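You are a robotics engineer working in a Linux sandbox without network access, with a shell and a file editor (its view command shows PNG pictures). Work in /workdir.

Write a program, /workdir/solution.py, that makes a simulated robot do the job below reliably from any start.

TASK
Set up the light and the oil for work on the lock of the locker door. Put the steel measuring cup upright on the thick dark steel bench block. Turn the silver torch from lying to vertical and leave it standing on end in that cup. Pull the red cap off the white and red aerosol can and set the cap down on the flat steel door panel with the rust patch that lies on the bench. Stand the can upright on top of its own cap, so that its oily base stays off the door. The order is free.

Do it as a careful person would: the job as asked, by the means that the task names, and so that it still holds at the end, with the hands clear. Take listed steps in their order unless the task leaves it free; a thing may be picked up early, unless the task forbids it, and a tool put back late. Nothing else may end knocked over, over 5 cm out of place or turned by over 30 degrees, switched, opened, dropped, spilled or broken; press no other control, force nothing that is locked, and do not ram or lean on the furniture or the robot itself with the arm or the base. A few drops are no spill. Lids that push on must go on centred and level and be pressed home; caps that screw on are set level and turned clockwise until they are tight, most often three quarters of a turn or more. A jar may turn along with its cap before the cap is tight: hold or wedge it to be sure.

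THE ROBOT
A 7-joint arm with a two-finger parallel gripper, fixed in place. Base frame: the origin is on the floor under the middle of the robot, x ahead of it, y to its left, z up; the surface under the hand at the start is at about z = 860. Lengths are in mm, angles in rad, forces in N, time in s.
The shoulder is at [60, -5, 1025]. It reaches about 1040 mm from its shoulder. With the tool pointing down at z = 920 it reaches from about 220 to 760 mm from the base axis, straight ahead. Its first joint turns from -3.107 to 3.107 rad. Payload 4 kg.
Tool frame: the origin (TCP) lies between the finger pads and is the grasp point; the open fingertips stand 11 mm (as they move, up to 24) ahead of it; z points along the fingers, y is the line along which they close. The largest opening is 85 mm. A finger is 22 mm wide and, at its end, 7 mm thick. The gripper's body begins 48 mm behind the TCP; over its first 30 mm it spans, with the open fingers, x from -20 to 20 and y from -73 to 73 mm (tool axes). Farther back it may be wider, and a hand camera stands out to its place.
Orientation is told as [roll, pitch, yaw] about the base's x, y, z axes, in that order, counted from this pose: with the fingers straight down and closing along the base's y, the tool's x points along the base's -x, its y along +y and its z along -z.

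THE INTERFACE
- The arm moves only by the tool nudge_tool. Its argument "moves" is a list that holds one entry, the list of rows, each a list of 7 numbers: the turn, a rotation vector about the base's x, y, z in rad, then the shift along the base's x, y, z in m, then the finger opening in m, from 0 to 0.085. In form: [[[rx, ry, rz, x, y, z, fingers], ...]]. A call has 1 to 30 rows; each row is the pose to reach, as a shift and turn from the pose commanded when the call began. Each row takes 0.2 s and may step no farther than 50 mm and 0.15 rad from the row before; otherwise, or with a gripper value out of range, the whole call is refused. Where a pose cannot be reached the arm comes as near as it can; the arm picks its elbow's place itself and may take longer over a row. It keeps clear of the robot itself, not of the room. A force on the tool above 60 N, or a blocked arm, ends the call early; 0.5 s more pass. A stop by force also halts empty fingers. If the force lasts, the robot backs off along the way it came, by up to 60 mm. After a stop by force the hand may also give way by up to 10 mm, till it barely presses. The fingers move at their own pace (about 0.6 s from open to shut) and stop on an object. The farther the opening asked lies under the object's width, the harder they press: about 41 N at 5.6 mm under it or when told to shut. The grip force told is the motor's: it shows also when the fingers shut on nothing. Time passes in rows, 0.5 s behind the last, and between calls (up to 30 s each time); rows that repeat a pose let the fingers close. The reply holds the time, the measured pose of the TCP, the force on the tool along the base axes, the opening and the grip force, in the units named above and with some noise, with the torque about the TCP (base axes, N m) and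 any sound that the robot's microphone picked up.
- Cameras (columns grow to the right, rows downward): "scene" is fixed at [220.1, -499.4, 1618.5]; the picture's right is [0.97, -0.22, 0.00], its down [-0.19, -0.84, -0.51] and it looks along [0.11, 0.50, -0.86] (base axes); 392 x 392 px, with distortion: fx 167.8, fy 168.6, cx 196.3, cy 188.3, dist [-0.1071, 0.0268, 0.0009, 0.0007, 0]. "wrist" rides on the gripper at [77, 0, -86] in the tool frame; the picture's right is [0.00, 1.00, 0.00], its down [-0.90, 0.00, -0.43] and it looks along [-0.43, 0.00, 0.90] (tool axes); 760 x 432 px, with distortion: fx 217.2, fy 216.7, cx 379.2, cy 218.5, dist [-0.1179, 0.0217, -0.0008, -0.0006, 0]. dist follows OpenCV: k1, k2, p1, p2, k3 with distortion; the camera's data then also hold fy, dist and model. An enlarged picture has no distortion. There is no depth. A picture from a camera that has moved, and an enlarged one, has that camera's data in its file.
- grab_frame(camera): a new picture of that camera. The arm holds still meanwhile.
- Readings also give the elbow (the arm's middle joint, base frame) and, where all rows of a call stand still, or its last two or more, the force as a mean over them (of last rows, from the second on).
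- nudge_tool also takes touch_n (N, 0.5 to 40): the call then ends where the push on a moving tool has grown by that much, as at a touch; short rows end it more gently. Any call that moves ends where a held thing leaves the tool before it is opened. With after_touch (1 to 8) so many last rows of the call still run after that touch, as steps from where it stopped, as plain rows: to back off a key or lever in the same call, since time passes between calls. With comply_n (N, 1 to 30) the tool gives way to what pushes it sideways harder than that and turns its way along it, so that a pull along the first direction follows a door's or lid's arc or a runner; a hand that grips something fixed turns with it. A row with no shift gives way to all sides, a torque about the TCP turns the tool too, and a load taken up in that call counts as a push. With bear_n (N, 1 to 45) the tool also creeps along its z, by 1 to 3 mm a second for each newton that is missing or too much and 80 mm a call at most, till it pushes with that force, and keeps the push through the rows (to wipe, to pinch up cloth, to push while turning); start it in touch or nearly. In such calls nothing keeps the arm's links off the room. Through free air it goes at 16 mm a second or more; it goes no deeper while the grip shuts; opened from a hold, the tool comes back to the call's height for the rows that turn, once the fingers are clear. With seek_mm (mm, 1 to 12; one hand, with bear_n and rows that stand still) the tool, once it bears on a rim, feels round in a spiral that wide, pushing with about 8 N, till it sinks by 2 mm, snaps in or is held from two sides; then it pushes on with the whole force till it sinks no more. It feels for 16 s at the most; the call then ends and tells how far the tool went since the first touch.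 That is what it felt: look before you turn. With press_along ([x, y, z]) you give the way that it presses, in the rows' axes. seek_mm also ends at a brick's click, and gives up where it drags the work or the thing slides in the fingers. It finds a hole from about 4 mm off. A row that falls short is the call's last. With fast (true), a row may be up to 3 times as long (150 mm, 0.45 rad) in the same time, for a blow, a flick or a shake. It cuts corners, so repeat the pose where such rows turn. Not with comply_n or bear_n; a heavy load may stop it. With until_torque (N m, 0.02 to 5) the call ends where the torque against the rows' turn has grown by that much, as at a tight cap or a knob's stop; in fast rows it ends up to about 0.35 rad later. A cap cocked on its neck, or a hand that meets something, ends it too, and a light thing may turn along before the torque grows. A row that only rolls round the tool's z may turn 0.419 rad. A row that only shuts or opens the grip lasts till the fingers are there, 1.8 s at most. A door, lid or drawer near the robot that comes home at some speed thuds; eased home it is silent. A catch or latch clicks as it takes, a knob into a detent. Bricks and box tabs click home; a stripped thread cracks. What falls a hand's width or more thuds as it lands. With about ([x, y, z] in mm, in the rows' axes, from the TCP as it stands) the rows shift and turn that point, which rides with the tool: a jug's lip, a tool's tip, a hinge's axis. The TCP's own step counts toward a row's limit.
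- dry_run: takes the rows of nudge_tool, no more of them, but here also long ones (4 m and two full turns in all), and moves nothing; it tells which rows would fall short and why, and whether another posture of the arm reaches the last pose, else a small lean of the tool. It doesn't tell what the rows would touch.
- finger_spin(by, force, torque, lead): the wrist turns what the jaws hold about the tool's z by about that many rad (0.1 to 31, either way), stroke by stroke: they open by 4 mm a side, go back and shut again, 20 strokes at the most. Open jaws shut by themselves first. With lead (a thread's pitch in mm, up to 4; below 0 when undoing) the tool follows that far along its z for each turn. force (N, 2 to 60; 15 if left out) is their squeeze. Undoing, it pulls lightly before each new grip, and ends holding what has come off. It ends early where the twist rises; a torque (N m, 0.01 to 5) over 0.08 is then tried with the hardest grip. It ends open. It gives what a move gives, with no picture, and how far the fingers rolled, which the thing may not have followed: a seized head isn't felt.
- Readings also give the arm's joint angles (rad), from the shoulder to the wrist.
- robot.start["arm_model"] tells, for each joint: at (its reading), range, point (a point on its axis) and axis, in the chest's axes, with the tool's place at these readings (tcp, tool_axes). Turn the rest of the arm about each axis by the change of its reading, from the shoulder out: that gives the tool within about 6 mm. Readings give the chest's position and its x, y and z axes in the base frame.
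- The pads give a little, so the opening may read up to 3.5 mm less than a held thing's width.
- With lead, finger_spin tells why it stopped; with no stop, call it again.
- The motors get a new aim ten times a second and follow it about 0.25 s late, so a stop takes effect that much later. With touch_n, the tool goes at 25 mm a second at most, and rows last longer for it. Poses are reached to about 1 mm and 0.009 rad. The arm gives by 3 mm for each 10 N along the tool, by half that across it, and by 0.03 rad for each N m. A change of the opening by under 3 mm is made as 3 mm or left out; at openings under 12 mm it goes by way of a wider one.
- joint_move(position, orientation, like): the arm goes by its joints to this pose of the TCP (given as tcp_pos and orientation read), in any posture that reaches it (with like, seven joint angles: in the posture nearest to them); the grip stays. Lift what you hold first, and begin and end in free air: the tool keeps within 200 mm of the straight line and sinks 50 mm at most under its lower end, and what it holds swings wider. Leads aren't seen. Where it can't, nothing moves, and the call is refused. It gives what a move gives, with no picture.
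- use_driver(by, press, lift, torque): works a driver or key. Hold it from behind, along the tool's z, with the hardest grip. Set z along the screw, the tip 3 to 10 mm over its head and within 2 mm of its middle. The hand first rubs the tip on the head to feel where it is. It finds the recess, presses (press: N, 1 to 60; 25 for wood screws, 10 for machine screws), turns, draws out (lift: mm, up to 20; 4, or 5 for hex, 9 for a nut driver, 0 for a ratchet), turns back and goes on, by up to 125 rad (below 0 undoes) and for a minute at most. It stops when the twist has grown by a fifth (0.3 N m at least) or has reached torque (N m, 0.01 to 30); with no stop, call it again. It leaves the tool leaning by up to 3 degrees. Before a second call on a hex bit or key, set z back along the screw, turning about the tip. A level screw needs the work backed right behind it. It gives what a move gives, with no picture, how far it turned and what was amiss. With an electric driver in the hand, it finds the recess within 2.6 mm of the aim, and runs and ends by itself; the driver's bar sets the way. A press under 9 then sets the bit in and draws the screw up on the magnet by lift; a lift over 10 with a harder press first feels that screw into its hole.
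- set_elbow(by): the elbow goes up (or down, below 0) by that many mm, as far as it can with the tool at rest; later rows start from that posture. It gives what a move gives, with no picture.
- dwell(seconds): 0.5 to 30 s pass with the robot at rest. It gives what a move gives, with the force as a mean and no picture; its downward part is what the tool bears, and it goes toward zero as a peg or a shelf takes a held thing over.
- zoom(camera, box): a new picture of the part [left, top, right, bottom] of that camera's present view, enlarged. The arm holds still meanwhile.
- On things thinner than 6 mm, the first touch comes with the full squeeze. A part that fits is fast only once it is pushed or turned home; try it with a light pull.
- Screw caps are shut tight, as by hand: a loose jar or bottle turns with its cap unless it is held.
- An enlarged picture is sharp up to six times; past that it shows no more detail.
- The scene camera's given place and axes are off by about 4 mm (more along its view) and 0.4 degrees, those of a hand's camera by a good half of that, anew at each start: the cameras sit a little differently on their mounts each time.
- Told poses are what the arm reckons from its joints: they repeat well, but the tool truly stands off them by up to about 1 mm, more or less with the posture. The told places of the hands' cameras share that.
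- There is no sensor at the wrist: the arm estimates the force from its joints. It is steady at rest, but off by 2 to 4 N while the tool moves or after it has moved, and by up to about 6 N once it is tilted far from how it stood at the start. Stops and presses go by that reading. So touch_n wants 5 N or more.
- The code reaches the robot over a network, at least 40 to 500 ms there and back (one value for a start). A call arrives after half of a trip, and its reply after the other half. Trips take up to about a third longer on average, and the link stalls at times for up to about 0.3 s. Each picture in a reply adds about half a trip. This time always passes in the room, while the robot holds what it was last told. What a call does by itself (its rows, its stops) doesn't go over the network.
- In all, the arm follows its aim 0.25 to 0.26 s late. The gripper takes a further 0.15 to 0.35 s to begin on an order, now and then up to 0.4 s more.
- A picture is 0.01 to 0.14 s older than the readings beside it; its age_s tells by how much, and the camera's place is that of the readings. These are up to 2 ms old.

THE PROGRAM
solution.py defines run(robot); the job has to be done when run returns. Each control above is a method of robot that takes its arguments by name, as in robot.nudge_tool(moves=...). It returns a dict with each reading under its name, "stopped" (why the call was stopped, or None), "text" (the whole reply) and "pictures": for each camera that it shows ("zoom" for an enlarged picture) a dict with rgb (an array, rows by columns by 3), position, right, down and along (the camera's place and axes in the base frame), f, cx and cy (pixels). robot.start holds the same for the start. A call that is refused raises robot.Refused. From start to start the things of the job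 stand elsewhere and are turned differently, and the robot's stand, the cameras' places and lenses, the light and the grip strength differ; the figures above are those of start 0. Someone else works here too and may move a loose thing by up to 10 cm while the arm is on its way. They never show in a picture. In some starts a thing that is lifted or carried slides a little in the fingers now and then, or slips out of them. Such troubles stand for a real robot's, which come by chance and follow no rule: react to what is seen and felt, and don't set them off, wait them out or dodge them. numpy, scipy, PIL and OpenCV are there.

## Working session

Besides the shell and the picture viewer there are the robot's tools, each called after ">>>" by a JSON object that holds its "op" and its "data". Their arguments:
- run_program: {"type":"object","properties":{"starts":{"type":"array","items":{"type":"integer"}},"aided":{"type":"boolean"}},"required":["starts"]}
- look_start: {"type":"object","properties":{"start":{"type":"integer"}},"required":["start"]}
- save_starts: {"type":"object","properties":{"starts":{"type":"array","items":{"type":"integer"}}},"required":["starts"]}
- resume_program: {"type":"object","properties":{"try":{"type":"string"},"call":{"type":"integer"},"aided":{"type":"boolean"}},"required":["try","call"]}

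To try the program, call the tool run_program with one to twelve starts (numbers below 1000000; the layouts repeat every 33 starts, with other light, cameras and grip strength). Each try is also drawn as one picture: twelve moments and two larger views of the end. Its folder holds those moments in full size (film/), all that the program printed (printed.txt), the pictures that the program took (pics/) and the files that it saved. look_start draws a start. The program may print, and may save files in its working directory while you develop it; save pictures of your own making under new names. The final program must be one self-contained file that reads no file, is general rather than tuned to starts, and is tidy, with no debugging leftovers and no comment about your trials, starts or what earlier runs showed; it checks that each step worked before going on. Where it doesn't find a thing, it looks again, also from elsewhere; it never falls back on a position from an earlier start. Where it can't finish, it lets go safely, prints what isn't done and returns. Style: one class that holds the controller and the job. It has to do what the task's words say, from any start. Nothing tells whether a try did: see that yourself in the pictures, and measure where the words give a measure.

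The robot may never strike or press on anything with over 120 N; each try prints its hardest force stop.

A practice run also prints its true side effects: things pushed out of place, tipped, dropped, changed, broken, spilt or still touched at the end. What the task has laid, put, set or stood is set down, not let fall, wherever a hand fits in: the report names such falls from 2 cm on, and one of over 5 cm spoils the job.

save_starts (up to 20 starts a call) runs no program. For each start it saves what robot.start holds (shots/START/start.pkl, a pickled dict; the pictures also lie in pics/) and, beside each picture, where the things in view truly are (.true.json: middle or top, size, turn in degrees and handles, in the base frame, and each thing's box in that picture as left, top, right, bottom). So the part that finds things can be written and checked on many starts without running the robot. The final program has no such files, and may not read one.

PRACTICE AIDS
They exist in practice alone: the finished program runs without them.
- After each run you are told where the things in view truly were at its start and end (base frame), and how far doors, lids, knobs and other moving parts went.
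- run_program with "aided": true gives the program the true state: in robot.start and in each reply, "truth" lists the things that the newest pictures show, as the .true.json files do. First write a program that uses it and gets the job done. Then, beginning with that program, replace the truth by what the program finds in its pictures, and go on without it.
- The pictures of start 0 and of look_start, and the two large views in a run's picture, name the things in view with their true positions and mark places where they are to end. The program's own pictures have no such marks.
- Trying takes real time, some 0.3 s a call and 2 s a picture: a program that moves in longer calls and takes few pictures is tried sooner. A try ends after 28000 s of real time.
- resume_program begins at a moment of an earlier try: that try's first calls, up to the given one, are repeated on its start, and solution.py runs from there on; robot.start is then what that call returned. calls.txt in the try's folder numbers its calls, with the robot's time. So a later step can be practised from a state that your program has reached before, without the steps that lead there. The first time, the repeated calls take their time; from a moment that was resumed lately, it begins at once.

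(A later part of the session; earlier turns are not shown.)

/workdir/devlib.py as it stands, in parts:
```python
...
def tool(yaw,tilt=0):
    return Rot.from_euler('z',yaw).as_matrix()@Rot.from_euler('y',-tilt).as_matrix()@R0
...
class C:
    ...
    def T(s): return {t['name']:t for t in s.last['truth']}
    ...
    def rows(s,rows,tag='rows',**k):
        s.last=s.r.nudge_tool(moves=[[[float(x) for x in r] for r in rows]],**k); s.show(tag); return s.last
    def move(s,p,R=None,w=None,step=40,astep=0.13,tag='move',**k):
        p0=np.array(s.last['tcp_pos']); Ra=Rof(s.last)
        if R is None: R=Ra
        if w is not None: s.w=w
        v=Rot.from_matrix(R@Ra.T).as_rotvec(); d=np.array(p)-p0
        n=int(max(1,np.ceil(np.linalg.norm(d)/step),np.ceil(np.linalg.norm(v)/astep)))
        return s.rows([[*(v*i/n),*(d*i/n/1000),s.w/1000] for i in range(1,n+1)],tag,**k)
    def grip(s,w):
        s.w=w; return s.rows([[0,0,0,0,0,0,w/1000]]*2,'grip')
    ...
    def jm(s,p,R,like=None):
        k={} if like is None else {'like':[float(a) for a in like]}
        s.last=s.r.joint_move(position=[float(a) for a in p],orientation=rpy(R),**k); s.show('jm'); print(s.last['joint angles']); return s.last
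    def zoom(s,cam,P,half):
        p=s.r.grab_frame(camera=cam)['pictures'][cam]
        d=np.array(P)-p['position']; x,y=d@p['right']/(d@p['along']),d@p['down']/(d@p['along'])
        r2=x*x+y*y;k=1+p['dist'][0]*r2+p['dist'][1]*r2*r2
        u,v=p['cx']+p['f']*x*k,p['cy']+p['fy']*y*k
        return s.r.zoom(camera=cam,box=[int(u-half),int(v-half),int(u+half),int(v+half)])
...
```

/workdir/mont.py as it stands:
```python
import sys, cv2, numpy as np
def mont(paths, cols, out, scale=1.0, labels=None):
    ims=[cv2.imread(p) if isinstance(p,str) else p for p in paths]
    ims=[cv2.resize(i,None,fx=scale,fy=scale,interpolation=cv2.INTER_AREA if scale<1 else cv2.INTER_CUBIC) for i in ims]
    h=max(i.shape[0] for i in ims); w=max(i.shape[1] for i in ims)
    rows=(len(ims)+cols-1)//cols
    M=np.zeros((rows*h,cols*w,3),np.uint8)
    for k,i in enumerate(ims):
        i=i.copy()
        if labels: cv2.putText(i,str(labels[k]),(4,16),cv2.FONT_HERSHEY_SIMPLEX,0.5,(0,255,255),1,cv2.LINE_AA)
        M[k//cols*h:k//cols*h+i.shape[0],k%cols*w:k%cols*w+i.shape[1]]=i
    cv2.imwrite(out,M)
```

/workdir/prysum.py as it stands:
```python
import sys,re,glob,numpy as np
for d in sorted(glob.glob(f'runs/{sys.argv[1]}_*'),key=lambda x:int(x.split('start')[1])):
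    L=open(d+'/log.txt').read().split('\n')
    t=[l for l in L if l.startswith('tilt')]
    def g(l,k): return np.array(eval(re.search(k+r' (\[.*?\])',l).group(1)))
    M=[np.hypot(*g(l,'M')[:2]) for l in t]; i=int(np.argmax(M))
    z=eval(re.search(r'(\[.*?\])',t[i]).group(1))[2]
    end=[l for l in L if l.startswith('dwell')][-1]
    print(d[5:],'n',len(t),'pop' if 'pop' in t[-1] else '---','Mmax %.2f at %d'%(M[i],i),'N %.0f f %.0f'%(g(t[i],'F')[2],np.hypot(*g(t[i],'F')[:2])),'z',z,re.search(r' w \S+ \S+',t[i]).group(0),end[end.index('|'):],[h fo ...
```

>>> {"op": "run_program", "data": {"starts": [0,2,3,4,5,7,8,9], "aided": true}}

```text
start 0: the program ran to its end; ended at 45 s after 26 calls; force stops 0; side effects: lubricant can/cap is still touched; picture: runs/007_start0/film.png
truly, at the start (base frame, mm): measuring cup middle [434.0, -324.0, 886.0], turned 158.0 degrees; steel bench block middle [408.0, 73.0, 885.0], turned 57.0 degrees; torch middle [359.0, -523.0, 882.0], turned 73.0 degrees; penetrating oil can middle [418.0, -86.0, 941.0], turned -134.0 degrees; locker box door panel middle [685.0, 76.0, 870.0], turned -92.0 degrees; lid middle [418.0, -86.0, 1013.0], turned -134.0 degrees
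truly, at the end (base frame, mm): measuring cup middle [434.0, -324.0, 886.0], turned 158.0 degrees; steel bench block middle [408.0, 73.0, 885.0], turned 57.0 degrees; torch middle [359.0, -523.0, 882.0], turned 73.0 degrees; penetrating oil can middle [420.0, -84.0, 941.0], turned -134.0 degrees; locker box door panel middle [685.0, 76.0, 870.0], turned -92.0 degrees; lid middle [373.0, -75.0, 1128.0], turned -129.0 degrees; screw tray middle [635.0, -250.0, 869.0], turned -90.0 degrees
truly, parts that move: locker box door stop turns from -45 (shut) to 60 (open) degrees: 40 at the start, 40 to 40 on the way, 40 at the end; locker box hinge turns from 0 (shut) to 95 (open) degrees: 0 at the start, 0 to 0 on the way, 0 at the end

start 2: the program ran to its end; ended at 29 s after 18 calls; force stops 0; side effects: lubricant can is still touched; lubricant can/cap is still touched; picture: runs/007_start2/film.png
truly, at the start (base frame, mm): measuring cup middle [511.0, 148.0, 886.0], turned -65.0 degrees; steel bench block middle [124.0, 544.0, 885.0], turned -118.0 degrees; torch middle [794.0, -176.0, 882.0], turned 44.0 degrees; penetrating oil can middle [409.0, 253.0, 941.0], turned -62.0 degrees; locker box door panel middle [466.0, 574.0, 870.0], turned -47.0 degrees; lid middle [409.0, 253.0, 1013.0], turned -62.0 degrees
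truly, at the end (base frame, mm): measuring cup middle [511.0, 148.0, 886.0], turned -65.0 degrees; steel bench block middle [124.0, 544.0, 885.0], turned -118.0 degrees; torch middle [794.0, -176.0, 882.0], turned 44.0 degrees; penetrating oil can middle [344.0, 209.0, 1059.0], turned -61.0 degrees; locker box door panel middle [466.0, 574.0, 870.0], turned -47.0 degrees; lid middle [370.0, 231.0, 1122.0], turned -62.0 degrees; spare locker key middle [562.0, 371.0, 862.0], turned 25.0 degrees; screw tray middle [661.0, 308.0, 869.0], turned -45.0 degrees
truly, parts that move: middle bench drawer slides from 0 (shut) to 320 (open) mm: 0 at the start, 0 to 0 on the way, 0 at the end; locker box door stop turns from -45 (shut) to 60 (open) degrees: 40 at the start, 40 to 40 on the way, 40 at the end; locker box hinge turns from 0 (shut) to 95 (open) degrees: 0 at the start, 0 to 0 on the way, 0 at the end

start 3: the program ran to its end; ended at 27 s after 12 calls; force stops 0; side effects: lubricant can/cap is still touched; picture: runs/007_start3/film.png
truly, at the start (base frame, mm): measuring cup middle [524.0, 108.0, 886.0], turned -147.0 degrees; steel bench block middle [153.0, 464.0, 885.0], turned 42.0 degrees; torch middle [649.0, -89.0, 882.0], turned 99.0 degrees; penetrating oil can middle [438.0, 223.0, 941.0], turned 25.0 degrees; locker box door panel middle [501.0, 539.0, 870.0], turned -47.0 degrees; lid middle [438.0, 223.0, 1013.0], turned 25.0 degrees
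truly, at the end (base frame, mm): measuring cup middle [524.0, 108.0, 886.0], turned -147.0 degrees; steel bench block middle [153.0, 464.0, 885.0], turned 42.0 degrees; torch middle [649.0, -89.0, 882.0], turned 99.0 degrees; penetrating oil can middle [441.0, 215.0, 941.0], turned 23.0 degrees; locker box door panel middle [501.0, 539.0, 870.0], turned -47.0 degrees; lid middle [398.0, 202.0, 1116.0], turned 23.0 degrees; screw tray middle [697.0, 272.0, 869.0], turned -45.0 degrees
truly, parts that move: locker box hinge turns from 0 (shut) to 95 (open) degrees: 0 at the start, 0 to 0 on the way, 0 at the end

start 4: the program ran to its end; ended at 27 s after 14 calls; force stops 0; side effects: lubricant can/cap is still touched; picture: runs/007_start4/film.png
truly, at the start (base frame, mm): measuring cup middle [499.0, 121.0, 886.0], turned 43.0 degrees; steel bench block middle [183.0, 554.0, 885.0], turned 148.0 degrees; torch middle [631.0, -32.0, 882.0], turned 65.0 degrees; penetrating oil can middle [411.0, 212.0, 941.0], turned 173.0 degrees; locker box door panel middle [501.0, 539.0, 870.0], turned -47.0 degrees; lid middle [411.0, 212.0, 1013.0], turned 173.0 degrees
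truly, at the end (base frame, mm): measuring cup middle [499.0, 121.0, 886.0], turned 43.0 degrees; steel bench block middle [183.0, 554.0, 885.0], turned 148.0 degrees; torch middle [631.0, -32.0, 882.0], turned 65.0 degrees; penetrating oil can middle [413.0, 212.0, 941.0], turned 174.0 degrees; locker box door panel middle [501.0, 539.0, 870.0], turned -47.0 degrees; lid middle [372.0, 192.0, 1117.0], turned 170.0 degrees; screw tray middle [696.0, 273.0, 869.0], turned -45.0 degrees

start 5: the program ran to its end; ended at 39 s after 18 calls; force stops 0; side effects: lubricant can is still touched; lubricant can/cap is still touched; picture: runs/007_start5/film.png
truly, at the start (base frame, mm): measuring cup middle [499.0, 105.0, 886.0], turned -102.0 degrees; steel bench block middle [172.0, 493.0, 885.0], turned -104.0 degrees; torch middle [784.0, -166.0, 882.0], turned -58.0 degrees; penetrating oil can middle [416.0, 216.0, 941.0], turned 3.0 degrees; locker box door panel middle [466.0, 503.0, 870.0], turned -47.0 degrees; lid middle [416.0, 216.0, 1013.0], turned 3.0 degrees
truly, at the end (base frame, mm): measuring cup middle [499.0, 105.0, 886.0], turned -102.0 degrees; steel bench block middle [172.0, 493.0, 885.0], turned -104.0 degrees; penetrating oil can middle [346.0, 179.0, 1059.0], turned 1.0 degrees; locker box door panel middle [466.0, 503.0, 870.0], turned -47.0 degrees; lid middle [378.0, 197.0, 1121.0], turned 1.0 degrees; screw tray middle [661.0, 237.0, 869.0], turned -45.0 degrees
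truly, parts that move: locker box door stop turns from -45 (shut) to 60 (open) degrees: 40 at the start, 40 to 40 on the way, 40 at the end; locker box hinge turns from 0 (shut) to 95 (open) degrees: 0 at the start, 0 to 0 on the way, 0 at the end

start 7: the program ran to its end; ended at 31 s after 18 calls; force stops 0; side effects: lubricant can/cap is still touched; picture: runs/007_start7/film.png
truly, at the start (base frame, mm): measuring cup middle [548.0, 183.0, 886.0], turned -130.0 degrees; steel bench block middle [267.0, 403.0, 885.0], turned 29.0 degrees; torch middle [759.0, -97.0, 882.0], turned 125.0 degrees; penetrating oil can middle [429.0, 277.0, 941.0], turned 23.0 degrees; locker box door panel middle [501.0, 610.0, 870.0], turned -47.0 degrees; lid middle [429.0, 277.0, 1013.0], turned 23.0 degrees
truly, at the end (base frame, mm): measuring cup middle [548.0, 183.0, 886.0], turned -130.0 degrees; steel bench block middle [267.0, 403.0, 885.0], turned 29.0 degrees; torch middle [759.0, -97.0, 882.0], turned 125.0 degrees; penetrating oil can middle [430.0, 278.0, 941.0], turned 25.0 degrees; locker box door panel middle [501.0, 610.0, 870.0], turned -47.0 degrees; lid middle [393.0, 253.0, 1112.0], turned 24.0 degrees; screw tray middle [696.0, 343.0, 869.0], turned -45.0 degrees; middle bench drawer middle [615.0, 227.0, 728.0], slid to 0.0 (shut 0.0, open 320.0)
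truly, parts that move: middle bench drawer slides from 0 (shut) to 320 (open) mm: 0 at the start, 0 to 0 on the way, 0 at the end; left bench drawer slides from 0 (shut) to 320 (open) mm: 0 at the start, 0 to 0 on the way, 0 at the end

start 8: the program ran to its end; ended at 25 s after 12 calls; force stops 0; side effects: lubricant can/cap is still touched; picture: runs/007_start8/film.png
truly, at the start (base frame, mm): measuring cup middle [486.0, -231.0, 886.0], turned 8.0 degrees; steel bench block middle [582.0, 323.0, 885.0], turned -112.0 degrees; torch middle [464.0, -513.0, 882.0], turned 114.0 degrees; penetrating oil can middle [446.0, -52.0, 941.0], turned 74.0 degrees; locker box door panel middle [785.0, 76.0, 870.0], turned -92.0 degrees; lid middle [446.0, -52.0, 1013.0], turned 74.0 degrees
truly, at the end (base frame, mm): measuring cup middle [486.0, -231.0, 886.0], turned 8.0 degrees; steel bench block middle [582.0, 323.0, 885.0], turned -112.0 degrees; torch middle [464.0, -513.0, 882.0], turned 114.0 degrees; penetrating oil can middle [447.0, -51.0, 941.0], turned 72.0 degrees; locker box door panel middle [785.0, 76.0, 870.0], turned -92.0 degrees; lid middle [400.0, -46.0, 1121.0], turned 73.0 degrees

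start 9: the program ran to its end; ended at 28 s after 16 calls; force stops 0; side effects: lubricant can/cap is still touched; picture: runs/007_start9/film.png
truly, at the start (base frame, mm): measuring cup middle [442.0, 146.0, 886.0], turned -117.0 degrees; steel bench block middle [191.0, 372.0, 885.0], turned 137.0 degrees; torch middle [684.0, 12.0, 882.0], turned -1.0 degrees; penetrating oil can middle [448.0, 359.0, 941.0], turned 138.0 degrees; locker box door panel middle [466.0, 574.0, 870.0], turned -47.0 degrees; lid middle [448.0, 359.0, 1013.0], turned 138.0 degrees
truly, at the end (base frame, mm): measuring cup middle [442.0, 146.0, 886.0], turned -117.0 degrees; steel bench block middle [191.0, 372.0, 885.0], turned 137.0 degrees; torch middle [684.0, 12.0, 882.0], turned -1.0 degrees; penetrating oil can middle [448.0, 360.0, 941.0], turned 138.0 degrees; locker box door panel middle [466.0, 574.0, 870.0], turned -47.0 degrees; lid middle [421.0, 337.0, 1101.0], turned 139.0 degrees; spare locker key middle [562.0, 371.0, 862.0], turned 25.0 degrees; hinge screw middle [618.0, 320.0, 865.0], turned -25.0 degrees; hinge screw middle [644.0, 294.0, 865.0], turned 15.0 degrees; hinge screw middle [651.0, 349.0, 865.0], turned -105.0 degrees; screw tray middle [661.0, 308.0, 869.0], turned -45.0 degrees; hinge screw middle [669.0, 322.0, 865.0], turned 55.0 degrees; hinge screw middle [675.0, 278.0, 865.0], turned -155.0 degrees; hinge screw middle [704.0, 295.0, 865.0], turned 125.0 degrees; locker box door lock barrel middle [361.0, 655.0, 870.0], turned to -0.0 degrees (shut 0.0, open 360.0); left bench drawer middle [290.0, 481.0, 728.0], slid to 0.0 (shut 0.0, open 320.0)
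truly, parts that move: locker box hinge turns from 0 (shut) to 95 (open) degrees: 0 at the start, 0 to 0 on the way, 0 at the end; left fixing tab turns from 0 (shut) to 60 (open) degrees: 50 at the start, 50 to 50 on the way, 50 at the end; locker box door stop turns from -45 (shut) to 60 (open) degrees: 40 at the start, 40 to 40 on the way, 40 at the end; left bench drawer slides from 0 (shut) to 320 (open) mm: 0 at the start, 0 to 0 on the way, 0 at the end; middle bench drawer slides from 0 (shut) to 320 (open) mm: 0 at the start, 0 to 0 on the way, 0 at the end; locker box door lock barrel turns from 0 (shut) to 360 (open) degrees: -0 at the start, -0 to -0 on the way, -0 at the end
```

```bash
cd /workdir; python3 prysum.py 007
```

```text
007_start0 n 16 --- Mmax 1.27 at 3 N 45 f 8 z 1007.8  w 64.9 39.8 | lid [417, -82, 1080] y-137 t7 | pen [420, -84, 941] y-134 t0 ['heard: pop']
007_start2 n 8 --- Mmax 0.53 at 0 N 40 f 7 z 1004.4  w 65.5 34.2 | lid [409, 255, 1091] y-64 t3 | pen [411, 252, 1019] y-63 t3 []
007_start3 n 2 pop Mmax 0.79 at 1 N 36 f 4 z 1002.5  w 66.8 28.5 | lid [437, 222, 1079] y24 t2 | pen [441, 215, 941] y23 t0 ['heard: pop']
007_start4 n 4 pop Mmax 1.32 at 2 N 43 f 5 z 1007.4  w 65.2 36.3 | lid [412, 212, 1078] y174 t2 | pen [413, 212, 941] y174 t0 ['heard: pop']
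007_start5 n 8 --- Mmax 0.96 at 4 N 41 f 9 z 998.3  w 70.8 31.6 | lid [418, 219, 1082] y4 t1 | pen [418, 220, 1010] y4 t1 []
007_start7 n 8 pop Mmax 2.52 at 6 N 41 f 13 z 1008.0  w 64.9 44.0 | lid [429, 277, 1078] y26 t2 | pen [430, 278, 941] y25 t0 ['heard: pop']
007_start8 n 2 pop Mmax 1.28 at 1 N 41 f 4 z 1005.2  w 64.7 27.2 | lid [445, -51, 1080] y71 t1 | pen [447, -51, 941] y72 t0 ['heard: pop']
007_start9 n 6 pop Mmax 2.04 at 4 N 43 f 6 z 1006.9  w 65.6 44.9 | lid [448, 358, 1075] y139 t2 | pen [448, 360, 941] y138 t0 ['heard: pop']
```

```bash
cd /workdir; for s in 0 2 5; do echo $s; grep -E "^(press|tilt|lift)" runs/007_start$s/log.txt | sed -E 's/^(.....).{4}t[0-9.]+ /\1/; s/ y-?[0-9]+//g' | cut -c1-260 | awk '{if(NR<=12 || /lift/ || /heard/) print}'; done
```

```text
0
press[419.6, -85.7, 1006.1] [-0.004, 0.014, 2.91] F [-10.5, 1.4, 41.5] M [0.01, -0.26, 0.24] w 64.9 39.9  | lid [418, -85, 1013] t0 | pen [418, -85, 941] t0 heard: pop
tilt [419.5, -85.8, 1006.2] [-0.011, 0.019, 2.909] F [-8.8, 2.5, 40.9] M [-0.5, -0.17, 0.2] w 64.9 39.7  | lid [418, -85, 1013] t1 | pen [418, -85, 941] t0
tilt [420.0, -86.7, 1006.5] [-0.021, 0.023, 2.908] F [-8.3, 2.0, 40.6] M [-0.81, -0.27, 0.0] w 64.9 39.1  | lid [419, -87, 1013] t1 | pen [419, -86, 941] t0
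tilt [420.0, -88.4, 1007.2] [-0.039, 0.026, 2.899] F [-7.4, -0.2, 40.1] M [-1.17, -0.02, -0.18] w 64.9 39.5  | lid [419, -88, 1014] t2 | pen [419, -86, 941] t1
tilt [420.4, -88.6, 1007.8] [-0.058, 0.026, 2.901] F [-7.8, -0.2, 45.1] M [-1.25, 0.23, -0.21] w 64.9 39.8  | lid [419, -89, 1014] t3 | pen [419, -86, 941] t1
tilt [420.4, -89.3, 1008.5] [-0.08, 0.026, 2.897] F [-7.9, -1.4, 44.3] M [-1.18, 0.12, -0.11] w 64.9 40.0  | lid [419, -89, 1015] t4 | pen [419, -87, 941] t1
tilt [420.1, -88.8, 1008.9] [-0.106, 0.019, 2.902] F [-7.3, -1.4, 42.3] M [-1.01, 0.15, -0.14] w 64.9 39.9  | lid [419, -89, 1015] t6 | pen [419, -86, 941] t1
tilt [419.8, -89.1, 1009.6] [-0.13, 0.021, 2.903] F [-6.2, -1.4, 43.0] M [-0.88, 0.15, -0.18] w 64.9 39.5  | lid [418, -89, 1016] t7 | pen [419, -86, 941] t0
tilt [419.8, -89.3, 1010.6] [-0.161, 0.022, 2.901] F [-7.3, -1.1, 45.3] M [-1.12, 0.25, -0.15] w 64.9 40.3  | lid [418, -90, 1017] t9 | pen [419, -86, 941] t0
tilt [419.5, -89.7, 1011.3] [-0.181, 0.023, 2.902] F [-7.2, -1.4, 42.3] M [-1.1, 0.08, -0.19] w 64.9 39.9  | lid [418, -91, 1018] t10 | pen [419, -86, 941] t0
tilt [419.7, -90.4, 1012.0] [-0.204, 0.019, 2.899] F [-6.4, -2.5, 44.5] M [-0.97, 0.31, -0.23] w 64.9 39.6  | lid [418, -91, 1018] t11 | pen [419, -86, 941] t0
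tilt [419.7, -91.3, 1011.7] [-0.239, 0.021, 2.894] F [-3.6, -3.4, 31.5] M [-0.6, 0.1, -0.02] w 65.1 41.5  | lid [418, -92, 1019] t13 | pen [419, -85, 941] t0
lift [418.6, -84.1, 1004.3] [-0.199, 0.003, 2.901] F [-2.1, -2.5, 0.3] M [0.17, -0.23, -0.09] w 70.8 38.5  | lid [416, -85, 1019] t2 | pen [420, -83, 941] t1
lift [418.9, -83.1, 1068.3] [-0.003, -0.002, 2.906] F [-0.1, 0.0, -0.7] M [-0.06, -0.08, -0.05] w 69.2 38.9  | lid [417, -82, 1081] t7 | pen [420, -84, 941] t0
2
press[410.0, 253.8, 1004.9] [-0.021, 0.016, -2.51] F [-7.1, -6.3, 41.3] M [0.4, 0.63, 0.25] w 65.1 35.4  | lid [409, 254, 1012] t0 | pen [408, 254, 941] t0
tilt [410.0, 253.8, 1004.4] [-0.03, 0.016, -2.51] F [-4.9, -5.5, 40.0] M [0.08, 0.52, 0.4] w 65.5 34.2  | lid [409, 254, 1012] t0 | pen [409, 254, 941] t0
tilt [409.9, 254.0, 1003.3] [-0.047, 0.016, -2.513] F [-7.1, -4.5, 40.1] M [0.04, 0.29, 0.4] w 66.5 34.5  | lid [409, 254, 1012] t0 | pen [409, 254, 941] t0
tilt [410.2, 254.0, 1002.4] [-0.065, 0.017, -2.513] F [-7.0, -4.2, 41.5] M [-0.29, 0.12, 0.18] w 67.2 33.3  | lid [409, 254, 1012] t0 | pen [409, 254, 941] t0
tilt [410.2, 254.0, 1001.1] [-0.089, 0.019, -2.515] F [-6.4, -4.0, 40.0] M [-0.34, 0.1, 0.1] w 68.3 33.5  | lid [409, 254, 1012] t0 | pen [409, 254, 941] t0
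tilt [410.1, 254.6, 999.9] [-0.115, 0.019, -2.515] F [-6.3, -4.1, 40.2] M [-0.29, 0.05, 0.12] w 69.7 33.3  | lid [409, 254, 1012] t0 | pen [409, 254, 941] t0
tilt [410.0, 254.6, 998.5] [-0.14, 0.019, -2.514] F [-6.1, -4.5, 41.2] M [-0.2, 0.09, 0.01] w 71.3 33.0  | lid [409, 254, 1012] t0 | pen [409, 254, 941] t0
tilt [410.0, 255.0, 997.4] [-0.159, 0.021, -2.515] F [-6.0, -3.0, 40.0] M [-0.37, -0.04, 0.07] w 72.5 32.8  | lid [409, 254, 1012] t0 | pen [409, 254, 941] t0
tilt [411.5, 255.2, 999.0] [-0.169, 0.023, -2.519] F [-0.5, -1.8, 6.9] M [-0.17, 0.15, -0.03] w 71.5 33.0 stopped in row 2: the held thing left the tool; the commanded pose is now the measured one | lid [411, 254, 1013] t1 | pen [409, 255, 941] t1 stopped in r
lift [410.8, 254.8, 1019.9] [-0.082, 0.023, -2.515] F [-1.5, -1.9, -1.4] M [0.23, -0.1, 0.02] w 65.5 31.4  | lid [410, 254, 1027] t3 | pen [407, 257, 955] t3
lift [411.0, 255.1, 1084.1] [0.017, 0.019, -2.51] F [0.3, -1.4, -1.6] M [0.33, 0.18, 0.03] w 65.5 31.1  | lid [409, 255, 1091] t3 | pen [411, 252, 1019] t3
5
press[416.7, 217.0, 1002.2] [0.0, 0.018, -2.592] F [-9.3, -4.8, 42.4] M [0.25, 0.0, 0.26] w 65.5 32.9  | lid [416, 216, 1013] t0 | pen [416, 216, 941] t0
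tilt [416.9, 217.2, 1002.2] [-0.002, 0.017, -2.6] F [-9.0, -4.0, 42.2] M [-0.43, -0.39, 0.16] w 65.5 32.6  | lid [416, 216, 1013] t0 | pen [416, 217, 941] t0
tilt [417.0, 217.6, 1000.7] [-0.035, 0.023, -2.601] F [-8.7, -2.3, 39.1] M [-0.35, -0.55, -0.04] w 67.2 31.8  | lid [416, 217, 1013] t0 | pen [416, 217, 941] t0
tilt [417.1, 217.9, 999.4] [-0.061, 0.026, -2.601] F [-10.1, -2.2, 39.8] M [-0.27, -0.58, -0.03] w 68.8 32.2  | lid [416, 217, 1013] t0 | pen [416, 217, 941] t0
tilt [417.1, 218.0, 998.4] [-0.085, 0.026, -2.599] F [-10.3, -2.8, 40.3] M [-0.2, -0.61, -0.08] w 70.3 30.8  | lid [416, 216, 1013] t0 | pen [416, 216, 941] t0
tilt [418.2, 217.3, 998.3] [-0.098, 0.025, -2.602] F [-8.9, -1.3, 40.6] M [-0.64, -0.72, -0.19] w 70.8 31.6  | lid [417, 216, 1013] t0 | pen [417, 216, 941] t0
tilt [417.2, 218.6, 996.2] [-0.129, 0.028, -2.601] F [-8.0, -1.6, 40.0] M [-0.33, -0.67, -0.11] w 73.2 30.4  | lid [416, 216, 1013] t0 | pen [416, 217, 941] t0
tilt [418.5, 217.5, 996.5] [-0.141, 0.024, -2.602] F [-7.4, -3.1, 44.7] M [-0.72, -0.62, -0.33] w 73.2 30.2  | lid [418, 215, 1013] t1 | pen [417, 216, 941] t1
tilt [418.4, 218.6, 996.3] [-0.164, 0.023, -2.599] F [-3.2, -2.1, 5.9] M [0.02, -0.4, -0.2] w 74.0 30.9 stopped in row 2: the held thing left the tool; the commanded pose is now the measured one | lid [418, 217, 1013] t1 | pen [417, 218, 941] t1 stopped in row
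lift [418.5, 219.2, 1007.0] [-0.115, 0.021, -2.593] F [-2.9, -0.7, -1.7] M [0.08, -0.53, -0.08] w 65.5 33.2 stopped in row 5: the held thing left the tool; the commanded pose is now the measured one | lid [419, 218, 1018] t7 | pen [415, 225, 946] t6 stopped in
lift [418.3, 219.1, 1071.4] [-0.017, 0.023, -2.595] F [-1.7, -2.2, -3.8] M [0.24, -0.23, -0.11] w 65.5 32.2  | lid [418, 219, 1082] t1 | pen [418, 220, 1010] t1
```

```bash
cd /workdir; cat > solution.py <<'E'
import sys; sys.path.insert(0,'/workdir')
from devlib import *
def run(robot):
    c=C(robot)
    P=np.array(c.T()['lid']['centre'])
    az=np.arctan2(P[1],P[0]-60)
    R=tool(az+np.pi)
    c.jm([P[0],P[1],1150],R,like=[az,0.3,0,1.3,0,1.5,0])
    robot.grab_frame(camera='wrist')
    P=np.array(c.T()['lid']['centre'])
    c.move([P[0],P[1],1100],R)
    for z in (1008,1005,1002):
        c.move([P[0],P[1],z],R,w=85)
        r=c.grip(0)
        if z==1005: c.zoom('wrist',[P[0],P[1],1000],170)
        c.grip(85)
    c.move([P[0],P[1],1010],R)
    c.grip(0)
    for k in range(26):
        r=c.rows([[0,0,0,0,0,-0.001,0]],tag='down')
        if r['wrist_force'][2]>52 or r['stopped']: break
    c.zoom('wrist',[P[0],P[1],1000],170)
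    c.zoom('scene',[P[0],P[1],1000],20)
    c.rows([[0,0,0,0,0,0.003*i,0] for i in range(1,15)],tag='lift')
E
cat > lg.sh <<'E'
sed -E 's/^(.....).{4}t[0-9.]+ /\1/; s/ y-?[0-9]+//g; s/stopped in.*\| lid/STOP | lid/; s/\.0\]/]/g' $1 | cut -c1-${2:-200}
E
chmod +x lg.sh
```

```text
(no output)
```

>>> {"op": "run_program", "data": {"starts": [0], "aided": true}}

```text
start 0: the program crashed; ended at 19 s after 10 calls; force stops 0; side effects: lubricant can is still touched; lubricant can/cap is still touched; picture: runs/008_start0/film.png
truly, at the start (base frame, mm): measuring cup middle [434.0, -324.0, 886.0], turned 158.0 degrees; steel bench block middle [408.0, 73.0, 885.0], turned 57.0 degrees; torch middle [359.0, -523.0, 882.0], turned 73.0 degrees; penetrating oil can middle [418.0, -86.0, 941.0], turned -134.0 degrees; locker box door panel middle [685.0, 76.0, 870.0], turned -92.0 degrees; lid middle [418.0, -86.0, 1013.0], turned -134.0 degrees
truly, at the end (base frame, mm): measuring cup middle [434.0, -324.0, 886.0], turned 158.0 degrees; steel bench block middle [408.0, 73.0, 885.0], turned 57.0 degrees; torch middle [359.0, -523.0, 882.0], turned 73.0 degrees; penetrating oil can middle [418.0, -86.0, 941.0], turned -134.0 degrees; locker box door panel middle [685.0, 76.0, 870.0], turned -92.0 degrees; lid middle [418.0, -86.0, 1015.0], turned -134.0 degrees; spare locker key middle [610.0, -135.0, 862.0], turned -20.0 degrees; hinge screw middle [614.0, -211.0, 865.0], turned -70.0 degrees; hinge screw middle [613.0, -248.0, 865.0], turned -30.0 degrees; screw tray middle [635.0, -250.0, 869.0], turned -90.0 degrees; hinge screw middle [624.0, -282.0, 865.0], turned 160.0 degrees; screwdriver middle [657.0, -406.0, 872.0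], turned -10.0 degrees; locker box door lock barrel middle [669.0, 207.0, 870.0], turned to -0.0 degrees (shut 0.0, open 360.0); locker box door stop middle [833.0, 8.0, 985.0], turned to 40.0 degrees (shut -45.0, open 60.0); locker box hinge middle [834.0, -255.0, 985.0], turned to 0.0 degrees (shut 0.0, open 95.0)
truly, parts that move: locker box door stop turns from -45 (shut) to 60 (open) degrees: 40 at the start, 40 to 40 on the way, 40 at the end; locker box hinge turns from 0 (shut) to 95 (open) degrees: 0 at the start, 0 to 0 on the way, 0 at the end; locker box door lock barrel turns from 0 (shut) to 360 (open) degrees: -0 at the start, -0 to -0 on the way, -0 at the end
Traceback (most recent call last):
  File "solution.py", line 15, in run
    if z==1005: c.zoom('wrist',[P[0],P[1],1000],170)
                ~~~~~~^^^^^^^^^^^^^^^^^^^^^^^^^^^^^^
  File "/workdir/devlib.py", line 41, in zoom
    return s.r.zoom(camera=cam,box=[int(u-half),int(v-half),int(u+half),int(v+half)])
           ~~~~~~~~^^^^^^^^^^^^^^^^^^^^^^^^^^^^^^^^^^^^^^^^^^^^^^^^^^^^^^^^^^^^^^^^^^
Refused: 441 is not a number from 0 to 432
```

```bash
cd /workdir; ./lg.sh runs/008_start0/log.txt | grep -v "w 8"; python3 -c "
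from mont import *
import glob
mont(sorted(glob.glob(f'runs/008_start0/pics/*zoom.png'))[1:],2,'v/a.png',1)
"
```

```text
[-0.279, 0.131, -0.051, 1.386, 0.009, 1.625, -0.003]
grip [417.3, -86.0, 1008.3] [-0.009, -0.005, 2.901] F [-1.6, -0.3, 1.8] M [0.0, -0.26, 0.11] w 65.5 41.1  | lid [418, -86, 1013] t0 | pen [418, -86, 941] t0
grip [418.3, -86.1, 1006.7] [-0.002, 0.003, 2.909] F [-1.5, -2.7, 6] M [0.35, -0.38, -0.13] w 65.1 40.7  | lid [418, -86, 1014] t0 | pen [418, -86, 941] t0 heard: popTraceback (most recent call last):
  File "<string>", line 4, in <module>
    mont(sorted(glob.glob(f'runs/008_start0/pics/*zoom.png'))[1:],2,'v/a.png',1)
    ~~~~^^^^^^^^^^^^^^^^^^^^^^^^^^^^^^^^^^^^^^^^^^^^^^^^^^^^^^^^^^^^^^^^^^^^^^^^
  File "/workdir/mont.py", line 5, in mont
    h=max(i.shape[0] for i in ims); w=max(i.shape[1] for i in ims)
ValueError: max() iterable argument is empty
```

View /workdir/v/a.png

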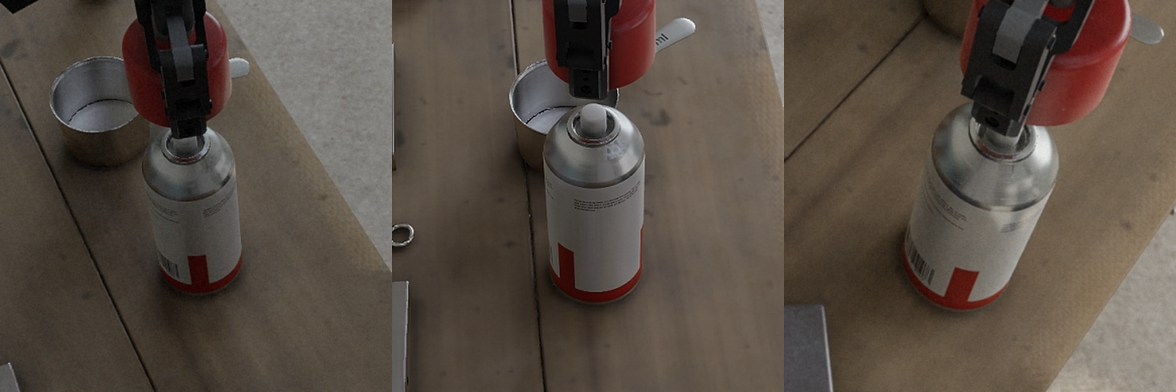

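```bash
cd /workdir; sed -i 's/return s.r.zoom(camera=cam,box=.*/H,W=p["rgb"].shape[:2]\n        return s.r.zoom(camera=cam,box=[max(0,int(u-half)),max(0,int(v-half)),min(W,int(u+half)),min(H,int(v+half))])/' devlib.py; cat > solution.py <<'E'
import sys; sys.path.insert(0,'/workdir')
from devlib import *
def run(robot):
    c=C(robot)
    P=np.array(c.T()['lid']['centre'])
    az=np.arctan2(P[1],P[0]-60)
    R=tool(az+np.pi)
    c.jm([P[0],P[1],1150],R,like=[az,0.3,0,1.3,0,1.5,0])
    robot.grab_frame(camera='wrist')
    P=np.array(c.T()['lid']['centre'])
    c.move([P[0],P[1],1100],R)
    for z in (999,1000.5,1002,1003,1004,1005,1006,1007):
        c.move([P[0],P[1],z],R,w=85)
        r=c.grip(0)
        if 'pop' in r['text']: break
        c.grip(85)
    c.zoom('wrist',[P[0],P[1],1000],130)
    c.zoom('scene',[P[0],P[1],1000],20)
    c.rows([[0,0,0,0,0,0.003*i,0] for i in range(1,15)],tag='lift')
    c.move([P[0]*0.9,P[1]*0.9,1300],tool(az+np.pi,1.2))
    robot.grab_frame(camera='wrist')
E
```

```text
(no output)
```

>>> {"op": "run_program", "data": {"starts": [0,2,5,7], "aided": true}}

```text
start 0: the program ran to its end; ended at 45 s after 27 calls; force stops 0; side effects: lubricant can/cap is still touched; picture: runs/009_start0/film.png
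truly, at the start (base frame, mm): measuring cup middle [434.0, -324.0, 886.0], turned 158.0 degrees; steel bench block middle [408.0, 73.0, 885.0], turned 57.0 degrees; torch middle [359.0, -523.0, 882.0], turned 73.0 degrees; penetrating oil can middle [418.0, -86.0, 941.0], turned -134.0 degrees; locker box door panel middle [685.0, 76.0, 870.0], turned -92.0 degrees; lid middle [418.0, -86.0, 1013.0], turned -134.0 degrees
truly, at the end (base frame, mm): measuring cup middle [434.0, -324.0, 886.0], turned 158.0 degrees; steel bench block middle [408.0, 73.0, 885.0], turned 57.0 degrees; torch middle [359.0, -523.0, 882.0], turned 73.0 degrees; penetrating oil can middle [419.0, -86.0, 941.0], turned -133.0 degrees; locker box door panel middle [685.0, 76.0, 870.0], turned -92.0 degrees; lid middle [405.0, -84.0, 1147.0], turned -131.0 degrees; screw tray middle [635.0, -250.0, 869.0], turned -90.0 degrees
truly, parts that move: locker box door stop turns from -45 (shut) to 60 (open) degrees: 40 at the start, 40 to 40 on the way, 40 at the end; locker box hinge turns from 0 (shut) to 95 (open) degrees: 0 at the start, 0 to 0 on the way, 0 at the end; locker box door lock barrel turns from 0 (shut) to 360 (open) degrees: -0 at the start, -0 to -0 on the way, -0 at the end; left bench drawer slides from 0 (shut) to 320 (open) mm: 0 at the start, 0 to 0 on the way, 0 at the end

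start 2: the program ran to its end; ended at 37 s after 27 calls; force stops 0; side effects: lubricant can/cap is still touched; picture: runs/009_start2/film.png
truly, at the start (base frame, mm): measuring cup middle [511.0, 148.0, 886.0], turned -65.0 degrees; steel bench block middle [124.0, 544.0, 885.0], turned -118.0 degrees; torch middle [794.0, -176.0, 882.0], turned 44.0 degrees; penetrating oil can middle [409.0, 253.0, 941.0], turned -62.0 degrees; locker box door panel middle [466.0, 574.0, 870.0], turned -47.0 degrees; lid middle [409.0, 253.0, 1013.0], turned -62.0 degrees
truly, at the end (base frame, mm): measuring cup middle [511.0, 148.0, 886.0], turned -65.0 degrees; steel bench block middle [124.0, 544.0, 885.0], turned -118.0 degrees; torch middle [794.0, -176.0, 882.0], turned 44.0 degrees; penetrating oil can middle [408.0, 253.0, 941.0], turned -62.0 degrees; locker box door panel middle [466.0, 574.0, 870.0], turned -47.0 degrees; lid middle [397.0, 246.0, 1135.0], turned -61.0 degrees; spare locker key middle [562.0, 371.0, 862.0], turned 25.0 degrees; screw tray middle [661.0, 308.0, 869.0], turned -45.0 degrees; screwdriver middle [787.0, 213.0, 872.0], turned 35.0 degrees
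truly, parts that move: middle bench drawer slides from 0 (shut) to 320 (open) mm: 0 at the start, 0 to 0 on the way, 0 at the end; locker box door stop turns from -45 (shut) to 60 (open) degrees: 40 at the start, 40 to 40 on the way, 40 at the end; locker box hinge turns from 0 (shut) to 95 (open) degrees: 0 at the start, 0 to 0 on the way, 0 at the end; left bench drawer slides from 0 (shut) to 320 (open) mm: 0 at the start, 0 to 0 on the way, 0 at the end

start 5: the program ran to its end; ended at 52 s after 27 calls; force stops 0; side effects: lubricant can tipped; lubricant can/cap is still touched; lubricant can was dropped, not set down; picture: runs/009_start5/film.png
truly, at the start (base frame, mm): measuring cup middle [499.0, 105.0, 886.0], turned -102.0 degrees; steel bench block middle [172.0, 493.0, 885.0], turned -104.0 degrees; torch middle [784.0, -166.0, 882.0], turned -58.0 degrees; penetrating oil can middle [416.0, 216.0, 941.0], turned 3.0 degrees; locker box door panel middle [466.0, 503.0, 870.0], turned -47.0 degrees; lid middle [416.0, 216.0, 1013.0], turned 3.0 degrees
truly, at the end (base frame, mm): measuring cup middle [560.0, 24.0, 886.0], turned -150.0 degrees; steel bench block middle [172.0, 493.0, 885.0], turned -104.0 degrees; torch middle [784.0, -166.0, 882.0], turned -58.0 degrees; penetrating oil can middle [528.0, 223.0, 893.0], turned -120.0 degrees; locker box door panel middle [466.0, 503.0, 870.0], turned -47.0 degrees; lid middle [404.0, 210.0, 1138.0], turned 1.0 degrees; spare locker key middle [562.0, 301.0, 862.0], turned 25.0 degrees; screw tray middle [661.0, 237.0, 869.0], turned -45.0 degrees; screwdriver middle [787.0, 142.0, 872.0], turned 35.0 degrees; middle bench drawer middle [580.0, 120.0, 728.0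], slid to 0.0 (shut 0.0, open 320.0)
truly, parts that move: locker box door stop turns from -45 (shut) to 60 (open) degrees: 40 at the start, 40 to 40 on the way, 40 at the end; locker box hinge turns from 0 (shut) to 95 (open) degrees: 0 at the start, 0 to 0 on the way, 0 at the end; middle bench drawer slides from 0 (shut) to 320 (open) mm: 0 at the start, 0 to 0 on the way, 0 at the end

start 7: the program ran to its end; ended at 42 s after 27 calls; force stops 0; side effects: lubricant can/cap is still touched; picture: runs/009_start7/film.png
truly, at the start (base frame, mm): measuring cup middle [548.0, 183.0, 886.0], turned -130.0 degrees; steel bench block middle [267.0, 403.0, 885.0], turned 29.0 degrees; torch middle [759.0, -97.0, 882.0], turned 125.0 degrees; penetrating oil can middle [429.0, 277.0, 941.0], turned 23.0 degrees; locker box door panel middle [501.0, 610.0, 870.0], turned -47.0 degrees; lid middle [429.0, 277.0, 1013.0], turned 23.0 degrees
truly, at the end (base frame, mm): measuring cup middle [548.0, 183.0, 886.0], turned -130.0 degrees; steel bench block middle [267.0, 403.0, 885.0], turned 29.0 degrees; torch middle [759.0, -97.0, 882.0], turned 125.0 degrees; penetrating oil can middle [429.0, 277.0, 941.0], turned 23.0 degrees; locker box door panel middle [501.0, 610.0, 870.0], turned -47.0 degrees; lid middle [417.0, 269.0, 1128.0], turned 23.0 degrees; spare locker key middle [597.0, 407.0, 862.0], turned 25.0 degrees; screw tray middle [696.0, 343.0, 869.0], turned -45.0 degrees; middle bench drawer middle [615.0, 227.0, 728.0], slid to 0.0 (shut 0.0, open 320.0); screwdriver middle [822.0, 249.0, 872.0], turned 35.0 degrees
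truly, parts that move: middle bench drawer slides from 0 (shut) to 320 (open) mm: 0 at the start, 0 to 0 on the way, 0 at the end; left bench drawer slides from 0 (shut) to 320 (open) mm: 0 at the start, 0 to 0 on the way, 0 at the end; locker box door lock barrel turns from 0 (shut) to 360 (open) degrees: -0 at the start, -0 to -0 on the way, -0 at the end
```

```bash
cd /workdir; for s in 0 2 5 7; do echo $s; ./lg.sh runs/009_start$s/log.txt | grep -v "w 8" | grep -E "^(grip|lift)"; done; python3 -c "
from mont import *
import glob
L=[]
for s in (0,2): L+=sorted(glob.glob(f'runs/009_start{s}/pics/*zoom.png'))
mont(L,2,'v/a.png',1)
"
```

```text
0
grip [418.3, -86.0, 1000.7] [0.002, 0.0, 2.906] F [-1.7, -2.0, 5.1] M [0.0, -0.14, 0.06] w 67.2 40.3  | lid [418, -86, 1013] t0 | pen [418, -86, 941] t0
grip [418.5, -85.9, 1001.2] [-0.007, 0.002, 2.906] F [-0.8, -2.9, 5] M [0.34, -0.2, -0.05] w 66.5 40.5  | lid [418, -86, 1013] t0 | pen [418, -86, 941] t0
grip [417.6, -85.8, 1002.3] [0.004, 0.002, 2.906] F [-1.5, -2.5, 0.6] M [0.26, -0.3, 0.03] w 65.5 40.5  | lid [418, -86, 1013] t0 | pen [418, -86, 941] t0
grip [418.4, -85.8, 1003.6] [0.003, -0.005, 2.906] F [-1.8, -2.2, 0] M [0.2, -0.37, 0.02] w 65.5 40.7  | lid [419, -86, 1013] t0 | pen [419, -86, 941] t0
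grip [417.4, -86.1, 1003.2] [-0.007, 0.005, 2.906] F [-2.9, -0.5, 0.3] M [0.06, -0.47, 0.01] w 65.5 41.1  | lid [419, -86, 1013] t0 | pen [419, -86, 941] t0
grip [418.7, -86.1, 1006.7] [0.002, -0.003, 2.906] F [-2.1, -1.2, 5.1] M [0.14, -0.32, -0.03] w 65.5 40.5  | lid [419, -86, 1014] t0 | pen [419, -86, 941] t0 heard: pop
lift [418.2, -85.9, 1047.5] [0.002, -0.003, 2.906] F [-2.9, -0.6, 1.4] M [0.04, -0.42, -0.08] w 65.5 40.5  | lid [418, -86, 1055] t0 | pen [419, -86, 941] t0
2
grip [409.4, 252.8, 1000.9] [-0.009, 0.005, -2.517] F [-0.4, -1.2, 2] M [0.55, 0.0, 0.01] w 67.2 33.9  | lid [409, 253, 1013] t0 | pen [409, 253, 941] t0
grip [409.0, 252.8, 1000.9] [0.0, 0.005, -2.515] F [0.2, -1.5, 3.1] M [0.44, -0.01, 0.06] w 67.2 34.4  | lid [408, 253, 1013] t0 | pen [409, 253, 941] t0
grip [409.1, 252.8, 1002.8] [0.0, 0.005, -2.515] F [-0.6, -3.3, 1] M [0.39, 0.06, -0.1] w 65.5 34.3  | lid [408, 253, 1013] t0 | pen [408, 253, 941] t0
grip [408.6, 253.5, 1003] [-0.002, -0.003, -2.513] F [-1.7, -1.1, 1.3] M [0.35, 0.01, 0.04] w 65.1 34.9  | lid [408, 253, 1013] t0 | pen [408, 253, 941] t0
grip [409.4, 252.7, 1004] [0.004, 0.002, -2.515] F [0.0, -1.4, 1.8] M [0.24, 0.0, 0.03] w 65.1 35.0  | lid [408, 252, 1013] t0 | pen [408, 252, 941] t0
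grip [409.1, 253.0, 1006.9] [0.004, -0.002, -2.517] F [-0.1, -2.5, 5] M [0.29, 0.0, 0.1] w 65.1 35.0  | lid [408, 253, 1014] t0 | pen [408, 253, 941] t0 heard: pop
lift [408.3, 252.6, 1046.7] [0.004, -0.004, -2.515] F [0.3, -2.2, 0.6] M [0.34, 0.13, 0.04] w 65.1 34.1  | lid [408, 252, 1054] t0 | pen [408, 253, 941] t0
5
grip [416.3, 216.1, 1000.4] [-0.005, 0.006, -2.594] F [-1.4, -0.9, 1.7] M [0.4, -0.23, 0.16] w 67.2 32.3  | lid [416, 216, 1013] t0 | pen [416, 216, 941] t0
grip [416.0, 215.6, 1000.9] [0.0, 0.007, -2.6] F [-0.6, -0.5, 0.5] M [0.32, -0.22, 0.07] w 66.8 32.0  | lid [416, 215, 1013] t0 | pen [416, 215, 941] t0
grip [416.1, 215.9, 1001.9] [0.003, -0.002, -2.595] F [-2.3, -0.5, -1.3] M [0.11, -0.21, 0.12] w 66.0 32.2  | lid [416, 215, 1013] t0 | pen [416, 215, 941] t0
grip [415.8, 215.9, 1002.8] [-0.002, -0.002, -2.594] F [-1.8, -0.7, -1.7] M [0.18, -0.15, 0.06] w 65.5 32.6  | lid [416, 216, 1013] t0 | pen [416, 216, 941] t0
grip [415.9, 215.9, 1004.2] [-0.002, -0.002, -2.601] F [-2.3, -0.8, -1.4] M [0.09, -0.39, 0.11] w 65.5 32.1  | lid [416, 216, 1013] t0 | pen [416, 216, 941] t0
grip [416.3, 216.6, 1005] [0.0, 0.0, -2.592] F [-2.2, -2.5, 1] M [0.29, -0.43, 0.17] w 65.5 31.7  | lid [416, 216, 1013] t0 | pen [416, 216, 941] t0 heard: pop
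lift [415.8, 216.2, 1046.9] [0.002, 0.0, -2.592] F [-2.4, -1.4, -5.1] M [0.28, -0.36, -0.04] w 65.5 32.2  | lid [416, 216, 1055] t0 | pen [416, 216, 983] t0
7
grip [428.8, 277.2, 1000.3] [0.002, 0.0, -2.498] F [1.9, -0.7, 1.7] M [0.28, -0.08, -0.14] w 67.3 43.4  | lid [429, 277, 1013] t0 | pen [429, 277, 941] t0
grip [428.5, 277.1, 1001.3] [-0.007, 0.003, -2.496] F [0.6, -0.1, 3.3] M [0.4, 0.03, -0.13] w 66.3 43.4  | lid [429, 277, 1013] t0 | pen [429, 277, 941] t0
grip [429.5, 276.6, 1002.6] [-0.002, -0.002, -2.503] F [0.4, -0.8, 0.2] M [0.24, 0.02, -0.13] w 65.6 44.0  | lid [429, 276, 1013] t0 | pen [429, 276, 941] t0
grip [429.2, 276.6, 1002.9] [0.005, 0.002, -2.494] F [2.6, -0.8, 1] M [0.11, 0.14, -0.08] w 65.6 43.6  | lid [429, 276, 1013] t0 | pen [429, 276, 941] t0
grip [428.6, 276.8, 1003.9] [-0.002, -0.002, -2.503] F [1.1, -0.3, 0.9] M [0.19, 0.17, -0.11] w 65.6 43.5  | lid [429, 277, 1013] t0 | pen [429, 277, 941] t0
grip [429.3, 277.6, 1006.7] [0.004, 0.002, -2.494] F [2.0, -1.3, 5] M [0.31, 0.07, -0.04] w 65.3 42.9  | lid [429, 277, 1014] t0 | pen [429, 277, 941] t0 heard: pop
lift [428.6, 277.3, 1046.9] [0.002, 0.0, -2.494] F [-0.5, -1.2, 0.3] M [0.32, -0.22, -0.31] w 65.3 43.5  | lid [428, 276, 1055] t0 | pen [429, 277, 941] t0
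```

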